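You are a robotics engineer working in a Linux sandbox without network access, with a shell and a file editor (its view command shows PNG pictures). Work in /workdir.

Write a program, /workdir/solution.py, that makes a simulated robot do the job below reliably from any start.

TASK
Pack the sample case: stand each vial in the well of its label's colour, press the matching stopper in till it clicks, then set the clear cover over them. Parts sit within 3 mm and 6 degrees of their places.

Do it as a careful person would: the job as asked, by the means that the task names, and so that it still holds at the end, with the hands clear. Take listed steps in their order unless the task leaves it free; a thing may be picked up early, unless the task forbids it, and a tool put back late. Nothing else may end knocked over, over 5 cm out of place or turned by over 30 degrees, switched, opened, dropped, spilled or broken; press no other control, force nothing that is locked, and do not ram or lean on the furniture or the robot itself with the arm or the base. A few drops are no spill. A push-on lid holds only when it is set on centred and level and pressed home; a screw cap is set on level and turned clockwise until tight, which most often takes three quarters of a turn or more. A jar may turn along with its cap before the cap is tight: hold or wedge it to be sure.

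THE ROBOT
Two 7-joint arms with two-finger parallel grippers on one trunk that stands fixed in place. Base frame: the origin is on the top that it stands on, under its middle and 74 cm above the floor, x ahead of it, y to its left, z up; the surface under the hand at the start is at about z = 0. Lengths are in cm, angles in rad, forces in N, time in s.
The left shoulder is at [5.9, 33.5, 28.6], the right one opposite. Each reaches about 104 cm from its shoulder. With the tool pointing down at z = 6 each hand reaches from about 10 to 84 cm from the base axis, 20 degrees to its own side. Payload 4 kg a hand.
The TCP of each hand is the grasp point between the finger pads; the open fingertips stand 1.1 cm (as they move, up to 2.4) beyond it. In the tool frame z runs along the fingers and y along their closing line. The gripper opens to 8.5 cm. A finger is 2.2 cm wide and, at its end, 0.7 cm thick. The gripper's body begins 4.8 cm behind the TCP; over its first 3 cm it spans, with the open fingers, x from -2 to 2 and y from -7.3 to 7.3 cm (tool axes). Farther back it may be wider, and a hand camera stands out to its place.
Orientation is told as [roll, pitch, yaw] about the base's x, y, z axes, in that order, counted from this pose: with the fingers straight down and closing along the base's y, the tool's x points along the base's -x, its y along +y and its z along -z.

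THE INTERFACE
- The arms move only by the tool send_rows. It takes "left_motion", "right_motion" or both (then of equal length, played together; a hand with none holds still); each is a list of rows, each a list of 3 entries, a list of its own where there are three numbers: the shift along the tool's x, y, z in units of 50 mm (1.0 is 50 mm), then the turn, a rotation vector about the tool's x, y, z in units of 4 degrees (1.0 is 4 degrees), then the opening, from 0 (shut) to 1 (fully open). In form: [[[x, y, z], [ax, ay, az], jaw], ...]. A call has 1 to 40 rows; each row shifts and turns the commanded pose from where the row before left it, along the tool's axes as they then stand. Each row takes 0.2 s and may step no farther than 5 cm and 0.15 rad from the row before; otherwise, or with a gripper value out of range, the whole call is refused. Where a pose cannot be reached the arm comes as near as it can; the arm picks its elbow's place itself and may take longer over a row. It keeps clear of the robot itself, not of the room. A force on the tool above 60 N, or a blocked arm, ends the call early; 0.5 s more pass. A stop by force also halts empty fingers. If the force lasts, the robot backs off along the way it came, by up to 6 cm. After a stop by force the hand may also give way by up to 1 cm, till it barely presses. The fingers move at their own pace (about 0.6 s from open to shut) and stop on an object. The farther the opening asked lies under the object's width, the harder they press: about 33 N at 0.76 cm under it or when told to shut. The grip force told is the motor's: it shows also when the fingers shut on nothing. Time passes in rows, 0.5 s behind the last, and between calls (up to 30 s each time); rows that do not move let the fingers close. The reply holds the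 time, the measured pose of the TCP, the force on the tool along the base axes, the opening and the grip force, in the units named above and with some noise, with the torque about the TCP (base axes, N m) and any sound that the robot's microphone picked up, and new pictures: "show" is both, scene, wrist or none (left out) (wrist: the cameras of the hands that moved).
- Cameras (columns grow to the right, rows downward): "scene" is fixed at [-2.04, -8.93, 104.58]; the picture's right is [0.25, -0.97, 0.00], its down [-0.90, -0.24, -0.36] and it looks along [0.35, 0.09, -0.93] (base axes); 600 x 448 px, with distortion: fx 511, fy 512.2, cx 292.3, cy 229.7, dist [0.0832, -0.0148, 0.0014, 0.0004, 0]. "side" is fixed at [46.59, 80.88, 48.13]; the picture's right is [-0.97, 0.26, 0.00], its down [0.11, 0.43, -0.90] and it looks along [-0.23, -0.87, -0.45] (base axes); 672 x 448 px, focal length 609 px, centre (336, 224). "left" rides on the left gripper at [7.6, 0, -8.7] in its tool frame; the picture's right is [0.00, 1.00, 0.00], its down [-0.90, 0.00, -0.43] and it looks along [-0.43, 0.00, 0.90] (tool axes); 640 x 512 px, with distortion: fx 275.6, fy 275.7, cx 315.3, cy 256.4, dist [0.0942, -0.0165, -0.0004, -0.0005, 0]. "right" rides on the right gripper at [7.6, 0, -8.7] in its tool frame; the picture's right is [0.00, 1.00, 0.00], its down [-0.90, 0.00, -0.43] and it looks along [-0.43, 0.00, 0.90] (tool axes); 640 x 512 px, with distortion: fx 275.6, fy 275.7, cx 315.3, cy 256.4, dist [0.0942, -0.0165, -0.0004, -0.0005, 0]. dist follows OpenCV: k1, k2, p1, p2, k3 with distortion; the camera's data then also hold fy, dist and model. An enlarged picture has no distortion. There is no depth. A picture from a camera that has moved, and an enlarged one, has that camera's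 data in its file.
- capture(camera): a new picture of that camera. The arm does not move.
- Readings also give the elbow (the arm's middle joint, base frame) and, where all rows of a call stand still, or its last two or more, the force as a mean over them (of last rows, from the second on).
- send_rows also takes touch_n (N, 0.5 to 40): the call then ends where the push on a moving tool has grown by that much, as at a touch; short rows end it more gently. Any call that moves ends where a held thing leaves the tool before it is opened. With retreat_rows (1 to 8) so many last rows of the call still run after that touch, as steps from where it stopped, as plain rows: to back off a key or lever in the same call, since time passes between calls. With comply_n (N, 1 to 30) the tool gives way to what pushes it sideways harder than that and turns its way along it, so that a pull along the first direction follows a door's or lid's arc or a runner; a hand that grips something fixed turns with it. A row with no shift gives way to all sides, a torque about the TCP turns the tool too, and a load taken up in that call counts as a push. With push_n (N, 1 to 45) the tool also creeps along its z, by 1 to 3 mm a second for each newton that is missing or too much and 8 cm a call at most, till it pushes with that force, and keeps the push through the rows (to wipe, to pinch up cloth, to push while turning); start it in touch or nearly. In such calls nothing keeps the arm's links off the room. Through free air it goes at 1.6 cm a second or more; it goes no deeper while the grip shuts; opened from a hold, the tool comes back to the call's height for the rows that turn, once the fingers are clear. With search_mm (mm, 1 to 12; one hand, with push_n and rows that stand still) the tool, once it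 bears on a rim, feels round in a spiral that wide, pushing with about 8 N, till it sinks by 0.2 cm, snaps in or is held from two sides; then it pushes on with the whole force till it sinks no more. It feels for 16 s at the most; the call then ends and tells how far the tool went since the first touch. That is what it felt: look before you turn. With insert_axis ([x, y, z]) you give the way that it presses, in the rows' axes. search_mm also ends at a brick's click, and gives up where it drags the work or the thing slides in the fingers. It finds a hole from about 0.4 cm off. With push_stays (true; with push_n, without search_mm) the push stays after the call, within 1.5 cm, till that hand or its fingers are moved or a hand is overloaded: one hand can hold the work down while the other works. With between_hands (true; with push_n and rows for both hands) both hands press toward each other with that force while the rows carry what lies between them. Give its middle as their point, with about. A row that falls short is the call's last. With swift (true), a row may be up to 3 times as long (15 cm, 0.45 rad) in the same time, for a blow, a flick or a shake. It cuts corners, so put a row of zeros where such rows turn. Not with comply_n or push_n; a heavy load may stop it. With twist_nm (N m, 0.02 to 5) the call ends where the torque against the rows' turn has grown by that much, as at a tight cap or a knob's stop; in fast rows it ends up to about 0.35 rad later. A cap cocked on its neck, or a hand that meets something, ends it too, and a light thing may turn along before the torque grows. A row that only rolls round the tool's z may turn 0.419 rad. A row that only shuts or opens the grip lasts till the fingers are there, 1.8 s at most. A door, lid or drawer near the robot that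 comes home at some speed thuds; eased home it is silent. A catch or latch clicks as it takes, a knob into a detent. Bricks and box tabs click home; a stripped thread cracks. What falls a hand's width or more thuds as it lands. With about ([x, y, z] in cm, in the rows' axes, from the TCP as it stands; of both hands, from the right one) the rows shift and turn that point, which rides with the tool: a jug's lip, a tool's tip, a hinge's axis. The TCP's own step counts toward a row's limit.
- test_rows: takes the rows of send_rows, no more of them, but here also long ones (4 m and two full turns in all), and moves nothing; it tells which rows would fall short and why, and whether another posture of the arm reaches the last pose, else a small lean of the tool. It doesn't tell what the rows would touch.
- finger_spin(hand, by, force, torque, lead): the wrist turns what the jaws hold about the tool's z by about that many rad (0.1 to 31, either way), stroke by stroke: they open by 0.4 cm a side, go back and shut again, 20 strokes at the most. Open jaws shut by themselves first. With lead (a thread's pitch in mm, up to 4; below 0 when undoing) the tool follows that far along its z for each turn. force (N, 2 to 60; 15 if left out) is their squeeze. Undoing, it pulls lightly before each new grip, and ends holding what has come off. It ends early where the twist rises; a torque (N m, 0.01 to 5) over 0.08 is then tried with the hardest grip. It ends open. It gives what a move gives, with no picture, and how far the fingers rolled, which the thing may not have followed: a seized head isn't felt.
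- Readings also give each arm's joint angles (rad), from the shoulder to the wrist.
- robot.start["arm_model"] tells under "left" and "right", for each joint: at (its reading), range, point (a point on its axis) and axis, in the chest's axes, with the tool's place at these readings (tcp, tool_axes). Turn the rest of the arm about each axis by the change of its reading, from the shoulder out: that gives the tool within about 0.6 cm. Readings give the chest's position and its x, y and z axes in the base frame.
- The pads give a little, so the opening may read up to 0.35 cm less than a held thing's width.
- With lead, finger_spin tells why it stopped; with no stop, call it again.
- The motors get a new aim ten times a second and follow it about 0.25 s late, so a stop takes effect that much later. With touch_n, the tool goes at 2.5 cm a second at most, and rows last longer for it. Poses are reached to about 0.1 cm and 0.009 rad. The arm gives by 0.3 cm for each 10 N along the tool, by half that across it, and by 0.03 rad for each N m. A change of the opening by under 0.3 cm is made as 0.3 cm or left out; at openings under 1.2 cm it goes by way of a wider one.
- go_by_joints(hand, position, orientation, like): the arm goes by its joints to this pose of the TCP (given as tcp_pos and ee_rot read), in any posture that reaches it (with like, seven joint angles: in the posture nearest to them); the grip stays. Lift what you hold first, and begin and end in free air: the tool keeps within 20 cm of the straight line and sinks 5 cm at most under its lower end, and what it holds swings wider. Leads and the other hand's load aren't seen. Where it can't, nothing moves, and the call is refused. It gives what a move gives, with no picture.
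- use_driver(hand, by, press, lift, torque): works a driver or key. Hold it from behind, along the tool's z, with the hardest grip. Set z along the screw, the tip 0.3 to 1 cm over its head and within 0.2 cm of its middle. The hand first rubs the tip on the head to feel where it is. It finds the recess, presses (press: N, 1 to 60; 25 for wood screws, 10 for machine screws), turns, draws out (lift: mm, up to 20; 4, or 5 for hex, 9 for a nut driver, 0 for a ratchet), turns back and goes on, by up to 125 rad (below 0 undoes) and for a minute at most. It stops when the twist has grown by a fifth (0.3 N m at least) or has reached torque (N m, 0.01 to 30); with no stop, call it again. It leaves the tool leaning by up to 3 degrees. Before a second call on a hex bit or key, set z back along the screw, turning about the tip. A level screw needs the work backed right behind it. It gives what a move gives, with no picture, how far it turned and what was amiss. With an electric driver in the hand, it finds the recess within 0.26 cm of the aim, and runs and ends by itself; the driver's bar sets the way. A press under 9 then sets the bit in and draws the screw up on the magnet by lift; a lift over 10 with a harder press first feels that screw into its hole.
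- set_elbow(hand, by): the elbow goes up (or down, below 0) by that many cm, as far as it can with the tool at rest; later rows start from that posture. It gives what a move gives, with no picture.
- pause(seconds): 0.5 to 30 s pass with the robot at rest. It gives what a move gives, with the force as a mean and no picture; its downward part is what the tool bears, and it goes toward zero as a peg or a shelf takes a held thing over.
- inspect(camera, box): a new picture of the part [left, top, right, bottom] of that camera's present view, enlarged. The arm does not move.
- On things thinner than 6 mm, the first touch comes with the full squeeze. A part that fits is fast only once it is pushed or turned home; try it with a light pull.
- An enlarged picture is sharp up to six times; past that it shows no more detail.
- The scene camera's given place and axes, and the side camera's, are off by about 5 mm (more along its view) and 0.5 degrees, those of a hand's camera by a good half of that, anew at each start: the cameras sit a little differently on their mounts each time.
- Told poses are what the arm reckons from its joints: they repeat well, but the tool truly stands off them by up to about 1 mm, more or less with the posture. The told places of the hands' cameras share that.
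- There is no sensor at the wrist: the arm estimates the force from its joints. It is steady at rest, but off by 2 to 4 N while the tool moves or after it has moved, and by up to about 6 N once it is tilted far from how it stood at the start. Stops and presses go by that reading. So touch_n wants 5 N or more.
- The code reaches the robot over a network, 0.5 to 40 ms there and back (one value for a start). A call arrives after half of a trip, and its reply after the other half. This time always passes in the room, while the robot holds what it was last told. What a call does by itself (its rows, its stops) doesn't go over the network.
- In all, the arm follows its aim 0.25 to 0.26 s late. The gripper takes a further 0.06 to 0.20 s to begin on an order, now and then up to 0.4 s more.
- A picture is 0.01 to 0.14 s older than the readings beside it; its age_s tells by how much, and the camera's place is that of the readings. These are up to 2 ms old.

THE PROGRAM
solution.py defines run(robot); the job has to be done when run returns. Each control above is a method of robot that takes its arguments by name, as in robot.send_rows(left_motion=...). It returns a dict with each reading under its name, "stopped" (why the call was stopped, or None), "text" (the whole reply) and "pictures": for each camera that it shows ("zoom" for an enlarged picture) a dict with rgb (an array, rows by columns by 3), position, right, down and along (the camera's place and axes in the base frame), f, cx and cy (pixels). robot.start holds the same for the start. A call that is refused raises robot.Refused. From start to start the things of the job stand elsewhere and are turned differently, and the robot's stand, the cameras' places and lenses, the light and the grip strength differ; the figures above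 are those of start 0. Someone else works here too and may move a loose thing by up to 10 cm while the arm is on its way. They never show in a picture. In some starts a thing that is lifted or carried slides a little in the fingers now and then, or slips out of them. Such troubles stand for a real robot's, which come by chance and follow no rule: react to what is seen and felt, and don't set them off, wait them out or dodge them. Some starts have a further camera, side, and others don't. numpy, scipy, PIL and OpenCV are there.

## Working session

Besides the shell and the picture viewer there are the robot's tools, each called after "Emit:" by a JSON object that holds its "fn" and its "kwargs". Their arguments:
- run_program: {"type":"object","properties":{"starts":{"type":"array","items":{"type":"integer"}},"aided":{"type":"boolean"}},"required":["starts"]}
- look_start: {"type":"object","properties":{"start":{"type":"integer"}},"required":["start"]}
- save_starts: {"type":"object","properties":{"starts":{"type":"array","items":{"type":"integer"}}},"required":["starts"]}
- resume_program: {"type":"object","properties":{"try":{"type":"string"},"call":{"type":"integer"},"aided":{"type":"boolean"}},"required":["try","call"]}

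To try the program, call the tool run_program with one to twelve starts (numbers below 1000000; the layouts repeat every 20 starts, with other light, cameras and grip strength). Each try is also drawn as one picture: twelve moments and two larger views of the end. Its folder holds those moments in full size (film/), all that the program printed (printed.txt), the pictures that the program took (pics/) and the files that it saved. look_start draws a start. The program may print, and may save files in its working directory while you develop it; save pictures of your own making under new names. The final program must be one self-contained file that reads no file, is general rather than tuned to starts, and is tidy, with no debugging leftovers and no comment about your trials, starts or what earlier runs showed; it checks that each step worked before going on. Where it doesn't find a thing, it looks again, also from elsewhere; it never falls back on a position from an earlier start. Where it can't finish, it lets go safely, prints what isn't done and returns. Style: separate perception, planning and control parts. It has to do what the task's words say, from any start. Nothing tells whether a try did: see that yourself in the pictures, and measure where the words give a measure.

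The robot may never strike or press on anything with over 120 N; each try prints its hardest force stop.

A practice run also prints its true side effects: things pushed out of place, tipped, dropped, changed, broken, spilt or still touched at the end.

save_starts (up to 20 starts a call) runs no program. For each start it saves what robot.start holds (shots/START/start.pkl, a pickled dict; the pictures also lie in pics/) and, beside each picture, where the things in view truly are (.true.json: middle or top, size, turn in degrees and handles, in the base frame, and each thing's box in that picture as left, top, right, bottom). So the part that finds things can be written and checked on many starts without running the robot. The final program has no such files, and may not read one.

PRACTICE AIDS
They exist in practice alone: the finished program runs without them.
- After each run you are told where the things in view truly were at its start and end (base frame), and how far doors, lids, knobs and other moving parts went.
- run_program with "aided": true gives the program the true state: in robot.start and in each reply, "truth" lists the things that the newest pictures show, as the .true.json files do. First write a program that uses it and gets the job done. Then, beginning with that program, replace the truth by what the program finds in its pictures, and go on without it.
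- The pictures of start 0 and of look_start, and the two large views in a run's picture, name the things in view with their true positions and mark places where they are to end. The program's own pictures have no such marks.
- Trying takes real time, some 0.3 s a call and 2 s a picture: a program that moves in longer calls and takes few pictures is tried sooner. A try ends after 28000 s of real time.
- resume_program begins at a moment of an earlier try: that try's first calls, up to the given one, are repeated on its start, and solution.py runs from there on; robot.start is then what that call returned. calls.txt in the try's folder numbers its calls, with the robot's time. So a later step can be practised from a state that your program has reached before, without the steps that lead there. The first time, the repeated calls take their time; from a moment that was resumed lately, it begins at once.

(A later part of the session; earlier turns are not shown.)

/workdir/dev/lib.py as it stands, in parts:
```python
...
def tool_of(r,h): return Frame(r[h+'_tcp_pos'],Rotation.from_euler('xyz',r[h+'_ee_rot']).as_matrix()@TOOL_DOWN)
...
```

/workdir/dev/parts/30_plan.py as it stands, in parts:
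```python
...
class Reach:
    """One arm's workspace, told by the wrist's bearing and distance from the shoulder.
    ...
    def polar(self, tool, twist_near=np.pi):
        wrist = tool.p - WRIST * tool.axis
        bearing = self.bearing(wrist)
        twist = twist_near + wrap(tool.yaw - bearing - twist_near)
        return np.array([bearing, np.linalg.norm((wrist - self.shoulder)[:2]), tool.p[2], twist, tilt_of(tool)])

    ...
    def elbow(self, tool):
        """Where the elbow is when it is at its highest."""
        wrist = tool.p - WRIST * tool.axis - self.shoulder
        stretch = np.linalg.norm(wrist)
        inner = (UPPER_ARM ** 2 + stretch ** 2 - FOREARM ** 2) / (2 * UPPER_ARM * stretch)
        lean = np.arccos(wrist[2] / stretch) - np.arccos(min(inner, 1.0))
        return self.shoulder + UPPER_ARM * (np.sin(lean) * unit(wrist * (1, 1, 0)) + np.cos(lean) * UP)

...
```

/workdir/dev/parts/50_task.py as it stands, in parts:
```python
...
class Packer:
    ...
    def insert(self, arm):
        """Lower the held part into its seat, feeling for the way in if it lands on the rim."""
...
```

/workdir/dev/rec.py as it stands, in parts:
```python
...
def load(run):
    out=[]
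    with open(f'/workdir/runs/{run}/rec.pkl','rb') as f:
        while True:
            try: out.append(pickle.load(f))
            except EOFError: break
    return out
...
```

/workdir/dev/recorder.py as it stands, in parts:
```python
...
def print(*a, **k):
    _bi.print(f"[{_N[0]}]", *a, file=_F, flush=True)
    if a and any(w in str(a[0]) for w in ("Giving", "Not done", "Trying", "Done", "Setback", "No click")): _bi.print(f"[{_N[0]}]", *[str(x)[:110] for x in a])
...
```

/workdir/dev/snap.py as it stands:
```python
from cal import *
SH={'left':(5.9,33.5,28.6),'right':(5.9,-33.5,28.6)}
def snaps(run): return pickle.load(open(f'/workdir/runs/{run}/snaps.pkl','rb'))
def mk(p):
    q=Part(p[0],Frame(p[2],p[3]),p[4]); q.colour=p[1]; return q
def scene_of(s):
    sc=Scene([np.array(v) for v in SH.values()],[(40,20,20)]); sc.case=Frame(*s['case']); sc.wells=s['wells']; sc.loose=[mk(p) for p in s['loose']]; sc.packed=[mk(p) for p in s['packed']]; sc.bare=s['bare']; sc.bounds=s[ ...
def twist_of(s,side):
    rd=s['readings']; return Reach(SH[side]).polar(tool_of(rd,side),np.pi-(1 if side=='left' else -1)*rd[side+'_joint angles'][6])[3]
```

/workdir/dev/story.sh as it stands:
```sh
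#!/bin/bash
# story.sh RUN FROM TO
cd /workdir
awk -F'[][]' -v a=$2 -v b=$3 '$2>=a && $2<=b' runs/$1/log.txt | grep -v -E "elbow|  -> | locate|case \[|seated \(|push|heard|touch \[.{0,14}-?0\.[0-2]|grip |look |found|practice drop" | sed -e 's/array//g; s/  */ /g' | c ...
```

Emit:
{"fn": "run_program", "kwargs": {"starts": [0,1,4,12,18,19], "aided": true}}

```text
start 0: the program ran to its end; ended at 911 s after 667 calls; force stops 0; side effects: none; picture: runs/014_start0/film.png
truly, at the start (base frame, cm): sample case middle [33.8, -6.0, 1.6], turned -174.0 degrees; black vial middle [42.1, 24.4, 3.2], turned 72.0 degrees; yellow vial middle [41.8, 12.2, 3.2], turned 24.0 degrees; green vial middle [47.0, 23.6, 3.2], turned 104.0 degrees; red vial middle [42.3, 32.2, 3.2], turned -86.0 degrees; purple vial middle [44.4, 17.5, 3.2], turned 176.0 degrees; orange vial middle [35.4, 20.2, 3.2], turned 179.0 degrees; white vial middle [36.4, 14.7, 3.2], turned -95.0 degrees; blue vial middle [31.9, 12.7, 3.2], turned 98.0 degrees; case cover middle [44.8, -33.4, 5.0], turned -103.0 degrees; black stopper middle [16.1, -24.2, 1.0], turned 129.0 degrees; yellow stopper middle [31.5, -41.2, 1.4], turned -140.0 degrees; green stopper middle [35.8, -22.7, 1.4], turned -12.0 degrees; red stopper middle [47.4, -18.9, 1.0], turned 73.0 degrees; purple stopper middle [18.8, -33.9, 1.0], turned 26.0 degrees; orange stopper middle [29.0, -32.9, 1.4], turned 39.0 degrees
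truly, at the end (base frame, cm): sample case middle [33.8, -5.9, 1.6], turned -174.0 degrees; black vial middle [40.9, -7.5, 4.0], turned 151.0 degrees; yellow vial middle [36.3, -8.0, 4.0], turned 4.0 degrees; green vial middle [31.8, -8.4, 4.0], turned 135.0 degrees; red vial middle [27.2, -8.9, 4.0], turned -146.0 degrees; purple vial middle [40.4, -2.9, 4.0], turned 25.0 degrees; orange vial middle [35.8, -3.4, 4.0], turned 129.0 degrees; white vial middle [31.3, -3.8, 4.0], turned -135.0 degrees; blue vial middle [26.7, -4.3, 4.0], turned 109.0 degrees; case cover middle [33.8, -5.9, 5.8], turned 5.0 degrees; black stopper middle [40.9, -7.5, 6.9], turned 29.0 degrees; yellow stopper middle [36.3, -8.0, 6.9], turned -30.0 degrees; green stopper middle [31.8, -8.4, 6.9], turned 29.0 degrees; red stopper middle [27.2, -8.9, 6.9], turned 33.0 degrees; purple stopper middle [40.4, -2.9, 6.9], turned 137.0 degrees; orange stopper middle [35.8, -3.4, 6.9], turned 139.0 degrees
[126] Setback: the left arm was stopped on its way (practice drop of black vial).
[325] Setback: the right arm was stopped on its way (practice drop of orange stopper).
[349] Setback: the orange stopper is not where it was.
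[473] Setback: the left arm was stopped on its way (practice drop of black stopper).
[640] Setback: the right arm was stopped on its way (practice drop of clear cover).
[667] Done: the case is packed and covered.
real 937 calls 667

start 1: the program ran to its end; ended at 920 s after 717 calls; force stops 0; side effects: none; picture: runs/014_start1/film.png
truly, at the start (base frame, cm): sample case middle [30.3, -12.7, 1.6], turned 29.0 degrees; black vial middle [42.7, 5.9, 3.2], turned 64.0 degrees; yellow vial middle [36.5, 10.3, 3.2], turned 25.0 degrees; green vial middle [48.9, 5.4, 3.2], turned 69.0 degrees; red vial middle [38.3, 23.9, 3.2], turned -83.0 degrees; purple vial middle [44.5, 17.2, 3.2], turned 121.0 degrees; orange vial middle [38.1, 3.4, 3.2], turned 41.0 degrees; white vial middle [50.7, 17.7, 3.2], turned 162.0 degrees; blue vial middle [38.2, 18.1, 3.2], turned 103.0 degrees; case cover middle [44.1, -42.7, 5.0], turned -85.0 degrees; black stopper middle [12.0, -41.6, 1.0], turned -165.0 degrees; yellow stopper middle [34.9, -55.0, 1.4], turned 80.0 degrees; green stopper middle [32.0, -33.9, 1.4], turned -21.0 degrees; red stopper middle [35.1, -28.4, 1.0], turned 14.0 degrees; purple stopper middle [28.8, -29.4, 1.0], turned 171.0 degrees; orange stopper middle [20.7, -55.5, 1.0], turned -156.0 degrees
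truly, at the end (base frame, cm): sample case middle [30.3, -12.7, 1.6], turned 29.0 degrees; black vial middle [23.2, -14.0, 4.0], turned 163.0 degrees; yellow vial middle [27.1, -11.7, 4.0], turned 59.0 degrees; green vial middle [31.2, -9.5, 4.0], turned 48.0 degrees; red vial middle [35.2, -7.2, 4.0], turned 108.0 degrees; purple vial middle [25.4, -18.1, 4.0], turned 81.0 degrees; orange vial middle [29.4, -15.8, 4.0], turned 21.0 degrees; white vial middle [33.4, -13.5, 4.0], turned 112.0 degrees; blue vial middle [37.4, -11.2, 4.0], turned 73.0 degrees; case cover middle [30.2, -12.6, 5.8], turned 29.0 degrees; black stopper middle [23.2, -14.0, 6.9], turned 143.0 degrees; yellow stopper middle [27.1, -11.7, 6.9], turned 79.0 degrees; green stopper middle [31.2, -9.5, 6.9], turned 19.0 degrees; red stopper middle [35.2, -7.2, 6.9], turned 44.0 degrees; purple stopper middle [25.4, -18.1, 6.9], turned -45.0 degrees; orange stopper middle [29.4, -15.8, 6.9], turned -7.0 degrees
[79] Setback: the left arm was stopped on its way (practice drop of yellow vial).
[243] Setback: the right arm was stopped on its way (practice drop of purple stopper).
[500] Setback: the fingers missed the black stopper.
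[539] Setback: the left arm was stopped on its way (practice drop of black stopper).
[680] Setback: the right arm was stopped on its way (practice drop of clear cover).
[717] Done: the case is packed and covered.
real 915 calls 717

start 4: the program ran to its end; ended at 970 s after 668 calls; force stops 0; side effects: none; picture: runs/014_start4/film.png
truly, at the start (base frame, cm): sample case middle [29.4, 2.4, 1.6], turned -170.0 degrees; black vial middle [46.2, 23.5, 3.2], turned 104.0 degrees; yellow vial middle [36.3, 41.8, 3.2], turned 174.0 degrees; green vial middle [38.2, 36.1, 3.2], turned -28.0 degrees; red vial middle [48.6, 28.4, 3.2], turned 68.0 degrees; purple vial middle [31.4, 26.0, 3.2], turned -14.0 degrees; orange vial middle [49.9, 34.2, 3.2], turned -161.0 degrees; white vial middle [42.6, 29.7, 3.2], turned 35.0 degrees; blue vial middle [37.8, 26.0, 3.2], turned 115.0 degrees; case cover middle [42.5, -22.5, 5.0], turned -90.0 degrees; black stopper middle [14.7, -30.9, 1.0], turned -61.0 degrees; yellow stopper middle [32.1, -31.9, 1.4], turned -80.0 degrees; green stopper middle [51.9, -13.8, 1.0], turned 1.0 degrees; red stopper middle [33.7, -12.2, 1.4], turned -154.0 degrees; purple stopper middle [14.9, -13.9, 1.0], turned 94.0 degrees; orange stopper middle [29.0, -15.8, 1.4], turned 38.0 degrees
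truly, at the end (base frame, cm): sample case middle [29.4, 2.5, 1.6], turned -170.0 degrees; black vial middle [36.6, 1.5, 4.0], turned -25.0 degrees; yellow vial middle [32.1, 0.7, 4.0], turned 110.0 degrees; green vial middle [27.5, -0.1, 4.0], turned 32.0 degrees; red vial middle [23.0, -0.9, 4.0], turned 38.0 degrees; purple vial middle [31.4, 26.0, 3.2], turned -14.0 degrees; orange vial middle [31.3, 5.1, 4.0], turned 150.0 degrees; white vial middle [26.8, 4.3, 4.0], turned 5.0 degrees; blue vial middle [37.8, 26.0, 3.2], turned 115.0 degrees; case cover middle [42.5, -22.5, 5.0], turned -90.0 degrees; black stopper middle [36.6, 1.5, 6.9], turned 95.0 degrees; yellow stopper middle [32.1, 0.7, 6.9], turned 30.0 degrees; green stopper middle [27.5, -0.1, 6.9], turned -110.0 degrees; red stopper middle [23.0, -0.9, 6.9], turned -124.0 degrees; purple stopper middle [14.9, -13.9, 1.0], turned 94.0 degrees; orange stopper middle [31.3, 5.1, 6.9], turned 69.0 degrees
[161] Setback: the left arm was stopped on its way (practice drop of yellow vial).
[328] Setback: the right arm was stopped on its way (practice drop of green stopper).
[478] Setback: the black stopper is not where it was.
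[510] Setback: the left arm was stopped on its way (practice drop of black stopper).
[537] Setback: the hand met something on the way down to the black stopper.
[668] Not done: blue vial, purple vial, blue stopper, purple stopper, clear cover.
real 947 calls 668

start 12: the program ran to its end; ended at 746 s after 532 calls; force stops 0; side effects: none; picture: runs/014_start12/film.png
truly, at the start (base frame, cm): sample case middle [27.7, -9.8, 1.6], turned 40.0 degrees; black vial middle [35.0, 25.4, 3.2], turned -62.0 degrees; yellow vial middle [41.4, 7.6, 3.2], turned -90.0 degrees; green vial middle [42.0, 17.1, 3.2], turned -92.0 degrees; red vial middle [39.9, 26.7, 3.2], turned 27.0 degrees; purple vial middle [27.6, 12.4, 3.2], turned 140.0 degrees; orange vial middle [36.3, 18.6, 3.2], turned -165.0 degrees; white vial middle [30.1, 17.4, 3.2], turned -1.0 degrees; blue vial middle [38.8, 12.0, 3.2], turned 175.0 degrees; case cover middle [44.2, -41.5, 5.0], turned -100.0 degrees; black stopper middle [14.5, -34.3, 1.0], turned -112.0 degrees; yellow stopper middle [33.1, -48.0, 1.4], turned -100.0 degrees; green stopper middle [40.5, -25.8, 1.0], turned 125.0 degrees; red stopper middle [35.1, -37.0, 1.4], turned -100.0 degrees; purple stopper middle [7.0, -43.4, 1.0], turned 60.0 degrees; orange stopper middle [15.4, -48.8, 1.0], turned 133.0 degrees
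truly, at the end (base frame, cm): sample case middle [27.7, -9.8, 1.6], turned 41.0 degrees; black vial middle [21.0, -12.5, 4.0], turned -102.0 degrees; yellow vial middle [24.5, -9.5, 4.0], turned -110.0 degrees; green vial middle [28.0, -6.5, 4.0], turned 147.0 degrees; red vial middle [31.5, -3.5, 4.0], turned -33.0 degrees; purple vial middle [24.0, -16.0, 4.0], turned -69.0 degrees; orange vial middle [27.5, -13.0, 4.0], turned 164.0 degrees; white vial middle [31.0, -10.0, 4.0], turned -121.0 degrees; blue vial middle [34.4, -7.0, 4.0], turned 114.0 degrees; case cover middle [27.8, -9.8, 5.8], turned 41.0 degrees; black stopper middle [21.0, -12.5, 6.9], turned -115.0 degrees; yellow stopper middle [24.5, -9.5, 6.9], turned -101.0 degrees; green stopper middle [28.0, -6.5, 6.9], turned 155.0 degrees; red stopper middle [31.5, -3.5, 6.9], turned 151.0 degrees; purple stopper middle [24.0, -16.0, 6.9], turned 95.0 degrees; orange stopper middle [27.5, -13.0, 6.9], turned -57.0 degrees
[179] Setback: the left arm was stopped on its way (practice drop of orange vial).
[247] Setback: the right arm was stopped on its way (practice drop of red stopper).
[455] Setback: the right arm was stopped on its way (practice drop of purple stopper).
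[532] Done: the case is packed and covered.
real 752 calls 532

start 18: the program ran to its end; ended at 1008 s after 892 calls; force stops 0; side effects: none; picture: runs/014_start18/film.png
truly, at the start (base frame, cm): sample case middle [33.0, -10.4, 1.6], turned 151.0 degrees; black vial middle [28.6, 28.7, 3.2], turned -85.0 degrees; yellow vial middle [40.0, 7.3, 3.2], turned -29.0 degrees; green vial middle [30.7, 5.5, 3.2], turned -100.0 degrees; red vial middle [31.9, 19.6, 3.2], turned 165.0 degrees; purple vial middle [43.2, 19.3, 3.2], turned -176.0 degrees; orange vial middle [37.9, 24.9, 3.2], turned -155.0 degrees; white vial middle [33.7, 12.5, 3.2], turned -74.0 degrees; blue vial middle [45.7, 27.5, 3.2], turned 16.0 degrees; case cover middle [38.1, -37.3, 5.0], turned -91.0 degrees; black stopper middle [7.3, -42.6, 1.0], turned 16.0 degrees; yellow stopper middle [28.1, -45.5, 1.4], turned -91.0 degrees; green stopper middle [28.4, -28.7, 1.4], turned -91.0 degrees; red stopper middle [29.2, -39.8, 1.4], turned 28.0 degrees; purple stopper middle [19.9, -28.1, 1.4], turned -2.0 degrees; orange stopper middle [20.9, -36.8, 1.4], turned -65.0 degrees
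truly, at the end (base frame, cm): sample case middle [32.9, -10.3, 1.6], turned 151.0 degrees; black vial middle [37.8, -15.6, 4.0], turned -76.0 degrees; yellow vial middle [33.8, -13.4, 4.0], turned -46.0 degrees; green vial middle [29.8, -11.2, 4.0], turned 141.0 degrees; red vial middle [25.8, -9.0, 4.0], turned -144.0 degrees; purple vial middle [40.1, -11.6, 4.0], turned 45.0 degrees; orange vial middle [36.1, -9.4, 4.0], turned 146.0 degrees; white vial middle [32.0, -7.2, 4.0], turned -63.0 degrees; blue vial middle [28.0, -4.9, 4.0], turned -13.0 degrees; case cover middle [41.0, -22.5, 6.8], turned -43.0 degrees; black stopper middle [37.8, -15.6, 6.9], turned -34.0 degrees; yellow stopper middle [33.8, -13.4, 6.9], turned -19.0 degrees; green stopper middle [29.8, -11.2, 6.9], turned -82.0 degrees; red stopper middle [25.8, -9.0, 6.9], turned 39.0 degrees; purple stopper middle [40.1, -11.6, 6.9], turned 155.0 degrees; orange stopper middle [36.1, -9.4, 6.9], turned -24.0 degrees
[83] Setback: the left arm was stopped on its way (practice drop of green vial).
[343] Setback: the left arm was stopped on its way (practice drop of purple stopper).
[464] Setback: the white stopper is not where it was.
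[520] Setback: the right arm was stopped on its way (practice drop of black stopper).
[629] Setback: the right arm was stopped on its way (practice drop of clear cover).
[886] Trying again: a move was refused (row 2 steps farther than a row can; nothing moved).
[889] Trying again: a move was refused (row 2 steps farther than a row can; nothing moved).
[892] Not done: clear cover.
real 1000 calls 892

start 19: the program ran to its end; ended at 1032 s after 735 calls; force stops 0; side effects: none; picture: runs/014_start19/film.png
truly, at the start (base frame, cm): sample case middle [25.9, 5.3, 1.6], turned 26.0 degrees; black vial middle [41.0, 33.9, 3.2], turned 62.0 degrees; yellow vial middle [40.1, 44.9, 3.2], turned 39.0 degrees; green vial middle [43.6, 29.4, 3.2], turned 138.0 degrees; red vial middle [29.5, 23.4, 3.2], turned 116.0 degrees; purple vial middle [40.9, 39.7, 3.2], turned -104.0 degrees; orange vial middle [38.9, 24.0, 3.2], turned 46.0 degrees; white vial middle [31.9, 32.4, 3.2], turned 123.0 degrees; blue vial middle [33.5, 41.9, 3.2], turned 179.0 degrees; case cover middle [37.5, -22.5, 5.0], turned -90.0 degrees; black stopper middle [25.3, -25.8, 1.4], turned -180.0 degrees; yellow stopper middle [26.4, -33.8, 1.4], turned 1.0 degrees; green stopper middle [27.7, -14.1, 1.4], turned -90.0 degrees; red stopper middle [27.7, -19.7, 1.4], turned -90.0 degrees; purple stopper middle [7.6, -21.2, 1.0], turned -136.0 degrees; orange stopper middle [13.4, -19.4, 1.0], turned 17.0 degrees
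truly, at the end (base frame, cm): sample case middle [26.0, 5.3, 1.6], turned 26.0 degrees; black vial middle [18.8, 4.4, 4.0], turned 122.0 degrees; yellow vial middle [22.9, 6.4, 4.0], turned 59.0 degrees; green vial middle [27.1, 8.4, 4.0], turned -30.0 degrees; red vial middle [31.2, 10.4, 4.0], turned -54.0 degrees; purple vial middle [20.8, 0.1, 4.0], turned -73.0 degrees; orange vial middle [24.9, 2.3, 4.0], turned 171.0 degrees; white vial middle [29.1, 4.2, 4.0], turned 73.0 degrees; blue vial middle [33.2, 6.3, 4.0], turned 108.0 degrees; case cover middle [26.0, 5.3, 5.8], turned 26.0 degrees; black stopper middle [18.8, 4.4, 6.9], turned -160.0 degrees; yellow stopper middle [22.9, 6.4, 6.9], turned 11.0 degrees; green stopper middle [27.1, 8.4, 6.9], turned -131.0 degrees; red stopper middle [31.2, 10.4, 6.9], turned 9.0 degrees; purple stopper middle [20.8, 0.1, 6.9], turned 175.0 degrees; orange stopper middle [24.9, 2.3, 6.9], turned 61.0 degrees
[150] Setback: the left arm was stopped on its way (practice drop of orange vial).
[280] Setback: the right arm was stopped on its way (practice drop of green stopper).
[407] Setback: no hand gets to the yellow stopper.
[458] Setback: the green stopper is not where it was.
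[508] Setback: the left arm was stopped on its way (practice drop of orange stopper).
[702] Setback: the right arm was stopped on its way (practice drop of clear cover).
[735] Done: the case is packed and covered.
real 985 calls 735
```

```bash
cd /workdir; grep -E "found|calib" runs/014_start4/log.txt | head -24 | cut -c1-150; dev/story.sh 014_start4 150 320 | grep -v grasp | head -50; echo; tail -22 runs/014_start18/log.txt | cut -c1-200; grep -c elbow runs/014*/log.txt
```

```text
[14] calibration right [-0.01 -0.15  0.42] [29.44  2.41  0.  ] 0.174 [0.95, 0.95, 0.94] [228.87251282 214.69549561 186.6815033 ] [7, 2, 3, 5, 6, 0, 4,
[14] found stopper [ 33.8  -12.23   0.31] -0.0 [('red', 0.0), ('orange', 14.4)]
[14] found stopper [ 29.08 -15.8    0.38] -0.0 [('orange', 0.2), ('yellow', 18.9)]
[24] found cover [ 42.61 -22.52   0.4 ] 1.574 []
[24] found stopper [ 34.28 -25.34   0.41] -0.0 [('blue', 0.0), ('purple', 20.8)]
[24] found stopper [ 32.19 -31.92   0.4 ] -0.0 [('yellow', 0.1), ('orange', 26.5)]
[24] found stopper [ 15.23 -21.76   0.01] -0.0 [('white', 0.0), ('red', 30.0)]
[24] found stopper [ 14.95 -13.92   0.03] -0.0 [('purple', 0.1), ('black', 20.6)]
[31] found stopper [ 14.83 -30.98   0.03] -0.0 [('black', 0.0), ('blue', 26.7)]
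[47] found stopper [ 51.97 -13.86  -0.01] -0.0 [('green', 0.0), ('red', 30.0)]
[47] found cover [34.77 20.89  0.31] 1.803 []
[60] calibration left [ 0.25 -0.06  0.08] [29.45  2.41  0.  ] 0.177 [0.96, 0.96, 0.95] [211.62713623 199.87738037 174.16955566] [7, 2, 3, 5, 6, 0, 4, 
[60] found vial [31.48 26.14  0.22] -0.0 [('purple', 0.5), ('black', 16.0)]
[64] found vial [37.89 26.02  0.34] -0.0 [('blue', 0.1), ('purple', 20.1)]
[71] found vial [46.29 23.59  0.33] -0.0 [('black', 0.0), ('red', 30.0)]
[71] found vial [49.95 34.2   0.41] -0.0 [('orange', 0.2), ('yellow', 19.2)]
[71] found vial [38.29 36.13  0.32] -0.0 [('green', 1.2), ('black', 10.6)]
[71] found vial [48.65 28.45  0.34] -0.0 [('red', 0.1), ('orange', 13.3)]
[71] found vial [36.29 41.75  0.34] -0.0 [('yellow', 0.2), ('orange', 19.4)]
[80] found vial [42.67 29.77  0.32] -0.0 [('white', 0.0), ('red', 30.0)]
[176] found vial [('yellow', 0.8), ('red', 30.0)]
[201] found vial [('yellow', 0.1), ('orange', 26.8)]
[230] found vial [('yellow', 0.0), ('orange', 23.1)]
[342] found stopper [('green', 0.0), ('black', 24.6)]
[160] DROP yellow vial [40.21 31.82 15.65]
[165] stray [36. 37.6 1.4] [-0.74 0.68 0.01] 0.71
[176] examine 3 (([36.16, 37.55, 1.64]), ([-0.74, 0.67, 0.01])) 11.8
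[176] yellow vial 236.0 3.08
[179] relocate [-0.01 0.01 -0.09] [-0.74 0.67 0.01] 0.79
[181] relocate [-0.03 0.02 -0.09] [-0.74 0.67 0.01] 0.8
[186] set down [52.2 7.3 2.5] 1.57 -0.0 24 -0.1 [-0.01 1. 0.01]
[192] stray [52.2 6. 1.4] [-0.03 1. -0.05] 0.82
[201] examine 3 (([52.2 , 6.04, 1.21]), ([-0. , 1. , 0.02])) 11.6
[201] yellow vial 276.7 0.35
[205] relocate [ 0.04 -0.01 -0.04] [-0.02 1. 0.04] 0.73
[207] relocate [ 0.03 -0. -0.07] [-0.02 1. 0.04] 0.73
[213] set down [49.7 4.9 5.7] 2.1 -0.6 24 -0.02 [-0. -0. 1.]
[219] stray [49. 5.9 3. ] [-0.02 -0.04 -1. ] 0.79
[230] examine 3 (([49.09, 5.94, 2.78]), ([0., 0., 1.])) 13.3
[230] white vial 325.6 0.13
[246] yellow vial 350.2 0.01
[262] red stopper 369.8 0.4
[282] orange stopper 396.5 0.02
[299] yellow stopper 417.1 0.01
[317] green stopper 441.9 0.44

[874] REFUSED send_rows row 2 steps farther than a row can; nothing moved
[874]   elbow right [3.081, -0.654, 1.682, 1.955, 0.689, 0.909, -0.595] [31.2, -33.29, 62.29] [26.52  4.85 21.8 ]
[875]      -> right [3.081, -0.654, 1.682, 1.955, 0.689, 0.909, -0.595] [31.2, -33.29, 62.29] [26.52  4.85 21.8 ]
[877] REFUSED send_rows row 2 steps farther than a row can; nothing moved
[877]   elbow right [3.081, -0.654, 1.682, 1.955, 0.689, 0.909, -0.595] [31.2, -33.29, 62.29] [26.52  4.85 21.8 ]
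[878]      -> right [3.081, -0.654, 1.682, 1.955, 0.689, 0.909, -0.595] [31.2, -33.29, 62.29] [26.52  4.85 21.8 ]
[880] REFUSED send_rows row 2 steps farther than a row can; nothing moved
[880]   elbow right [3.081, -0.654, 1.682, 1.955, 0.689, 0.909, -0.595] [31.2, -33.29, 62.29] [26.52  4.85 21.8 ]
[881]      -> right [3.081, -0.654, 1.682, 1.955, 0.689, 0.909, -0.595] [31.2, -33.29, 62.29] [26.52  4.85 21.8 ]
[883] REFUSED send_rows row 2 steps farther than a row can; nothing moved
[883]   elbow right [3.081, -0.654, 1.682, 1.955, 0.689, 0.909, -0.595] [31.2, -33.29, 62.29] [26.52  4.85 21.8 ]
[884]      -> right [3.081, -0.654, 1.682, 1.955, 0.689, 0.909, -0.595] [31.2, -33.29, 62.29] [26.52  4.85 21.8 ]
[886] REFUSED send_rows row 2 steps farther than a row can; nothing moved
[886] Trying again: a move was refused (row 2 steps farther than a row can; nothing moved).
[886]   elbow right [3.081, -0.654, 1.682, 1.955, 0.689, 0.909, -0.595] [31.2, -33.29, 62.29] [26.52  4.85 21.8 ]
[887]      -> right [3.081, -0.654, 1.682, 1.955, 0.689, 0.909, -0.595] [31.2, -33.29, 62.29] [26.52  4.85 21.8 ]
[889] REFUSED send_rows row 2 steps farther than a row can; nothing moved
[889] Trying again: a move was refused (row 2 steps farther than a row can; nothing moved).
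[889]   elbow right [3.081, -0.654, 1.682, 1.955, 0.689, 0.909, -0.595] [31.2, -33.29, 62.29] [26.52  4.85 21.8 ]
[890]      -> right [3.081, -0.654, 1.682, 1.955, 0.689, 0.909, -0.595] [31.2, -33.29, 62.29] [26.52  4.85 21.8 ]
[892] REFUSED send_rows row 2 steps farther than a row can; nothing moved
[892] Not done: clear cover.
runs/014_start0/log.txt:43
runs/014_start1/log.txt:111
runs/014_start12/log.txt:35
runs/014_start18/log.txt:103
runs/014_start19/log.txt:105
runs/014_start4/log.txt:64
```

```bash
cd /workdir; python3 - <<'E'
import sys; sys.path.insert(0,'/workdir/dev')
from snap import *
import glob,os
for d in sorted(glob.glob('/workdir/runs/014*')):
    R=load(os.path.basename(d)); prev=None; shown=0; stat=[]
    for i,(n,k,r) in enumerate(R):
        if not(isinstance(r,dict) and 'left_elbow' in r): continue
        for h in ('left','right'):
            q=r[h+'_joint angles']; re=Reach(SH[h]); t=tool_of(r,h); st=np.linalg.norm(re.elbow(t)-r[h+'_elbow'])
            if n=='set_elbow' and k['hand']==h: stat.append((np.linalg.norm(re.elbow(t)-prev[h+'_elbow']),st,q[2],q[1]))
            if prev and abs(q[2])>1.5 and abs(prev[h+'_joint angles'][2])<=1.5 and shown<3: shown+=1; print('  ',i,n,h,prev[h+'_joint angles'],'->',q,r[h+'_tcp_pos'],re.polar(t),round(st,1))
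        prev=r
    s=np.array(stat); print(os.path.basename(d),len(s),'before',np.percentile(s[:,0],[10,50,90,100]),'after',np.percentile(s[:,1],[10,50,90,100]),'|j3|',np.percentile(abs(s[:,2]),[10,50,90,100]))
E
```

```text
014_start0 43 before [ 0.756  6.524 12.109 20.395] after [0.709 3.961 6.109 7.138] |j3| [0.165 0.473 0.723 1.084]
   286 send_rows right [0.885, 0.642, -0.169, 1.555, -3.014, -0.953, 3.0] -> [0.41, 1.302, -1.686, 1.59, -1.845, -1.679, 3.063] [29.57, 9.77, 13.31] [ 1.07  49.408 13.31   4.023 -0.002] 35.0
   321 send_rows right [0.934, 0.644, -0.115, 1.546, -3.053, -0.956, 3.032] -> [0.426, 1.314, -1.702, 1.581, -1.834, -1.696, 3.063] [29.16, 10.17, 13.35] [ 1.082 49.629 13.35   4.023 -0.004] 35.3
   369 send_rows right [-0.908, 0.665, -0.583, 2.178, -2.374, -0.515, 3.04] -> [-0.176, 1.311, -1.759, 1.976, -1.888, -1.635, 3.049] [37.19, -11.16, 11.71] [ 0.618 38.586 11.71   4.265  0.   ] 40.8
014_start1 111 before [ 4.572 13.274 35.227 43.787] after [ 2.938  6.279 32.234 40.555] |j3| [0.244 0.602 1.532 1.787]
014_start12 35 before [ 0.517  5.665 11.276 30.607] after [0.483 3.872 5.886 7.021] |j3| [0.225 0.478 0.7   0.803]
   670 send_rows right [1.541, 0.171, 1.098, 2.103, -0.188, 0.972, -1.087] -> [2.44, 0.248, 1.738, 2.208, -0.295, 0.997, -1.792] [20.76, -10.95, 21.04] [ 0.986 26.967 21.04   0.895 -0.002] 11.1
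   676 set_elbow right [2.072, -0.401, 1.442, 2.206, 0.459, 1.04, -1.485] -> [1.97, -0.166, 1.553, 2.208, 0.202, 0.949, -1.141] [31.09, -24.69, 20.98] [ 0.336 26.773 20.98   2.202 -0.002] 5.8
   678 set_elbow right [1.513, -0.621, 1.323, 2.208, 0.649, 1.19, -0.454] -> [1.321, -0.206, 1.527, 2.21, 0.253, 0.958, 0.117] [30.89, -41.84, 20.96] [-0.319 26.379 20.96   3.522 -0.002] 7.4
014_start18 103 before [ 0.62   5.977 21.805 28.611] after [ 0.615  4.52  21.805 21.805] |j3| [0.236 0.534 1.682 2.709]
   369 send_rows right [0.468, 0.689, -0.354, 1.503, -2.878, -0.997, 2.89] -> [0.131, 1.386, -1.785, 1.552, -1.759, -1.787, 3.065] [42.31, 1.2, 13.28] [ 0.761 50.432 13.28   4.027 -0.002] 36.8
   395 send_rows right [0.337, 0.515, -0.264, 2.47, -2.503, -0.209, 2.122] -> [0.417, 1.4, -1.745, 1.567, -1.745, -1.745, 3.044] [31.0, 10.35, 11.41] [ 1.052 50.566 11.41   4.008 -0.002] 36.6
   514 send_rows right [-0.794, 0.248, -0.677, 1.73, -2.983, -1.222, 2.979] -> [0.194, 1.285, -2.229, 2.162, -2.203, -1.908, 3.058] [20.99, -10.95, 20.84] [ 0.984 26.983 20.84   4.639 -0.002] 49.2
014_start19 105 before [ 4.951  9.671 21.81  49.175] after [ 2.931  5.77  12.254 49.175] |j3| [0.23  0.485 1.214 2.229]
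014_start4 64 before [ 0.397  6.031  9.898 23.47 ] after [0.397 3.716 6.366 7.56 ] |j3| [0.221 0.469 0.65  0.923]
```

```bash
cd /workdir && ls dev dev/parts runs && wc -l dev/parts/*
```

```text
dev:
base.py
build.py
cal.py
cam.py
data.py
det.pkl
ed.py
fallen.py
kin.py
lib.py
m1.py
m2.py
m3.py
mont.py
mot.py
mounts.pkl
moves.py
parts
parts_v1
parts_v2
parts_v3
prep.py
rec.py
recorder.py
replay.py
snap.py
stats.py
story.sh
t_bare.py
t_case.py
t_col.py
t_cov.py
t_cov2.py
t_cov3.py
t_cover_spots.py
t_det.py
t_det2.py
t_elbow.py
t_geo.py
t_geo2.py
t_geo3.py
t_grip.py
t_grip2.py
t_lay.py
t_mc.py
t_pole.py
t_pose.py
t_pose2.py
t_route.py
t_search.py
t_sur.py
t_touch.py
t_wall.py
x_drop.py
x_slip.py
zooms.pkl

dev/parts:
00_head.py
10_view.py
20_parts.py
30_plan.py
40_control.py
50_task.py

runs:
002_start0
003_start0
004_start0
005_start12
005_start15
005_start2
006_start21
006_start23
006_start26
006_start27
006_start29
006_start34
006_start36
006_start38
007_start0
007_start1
007_start15
007_start9
008_start12
008_start15
008_start2
008_start3
008_start4
008_start9
009_start10
009_start11
009_start13
009_start14
009_start16
009_start17
009_start2
009_start5
009_start6
009_start7
009_start8
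009_start9
010_start20
010_start43
010_start66
011_start10
011_start17
011_start2
011_start5
011_start7
011_start8
012_start0
012_start1
012_start12
012_start15
012_start3
012_start4
013_start4
014_start0
014_start1
014_start12
014_start18
014_start19
014_start4
  173 dev/parts/00_head.py
  265 dev/parts/10_view.py
  383 dev/parts/20_parts.py
  453 dev/parts/30_plan.py
  229 dev/parts/40_control.py
  469 dev/parts/50_task.py
 1972 total
```

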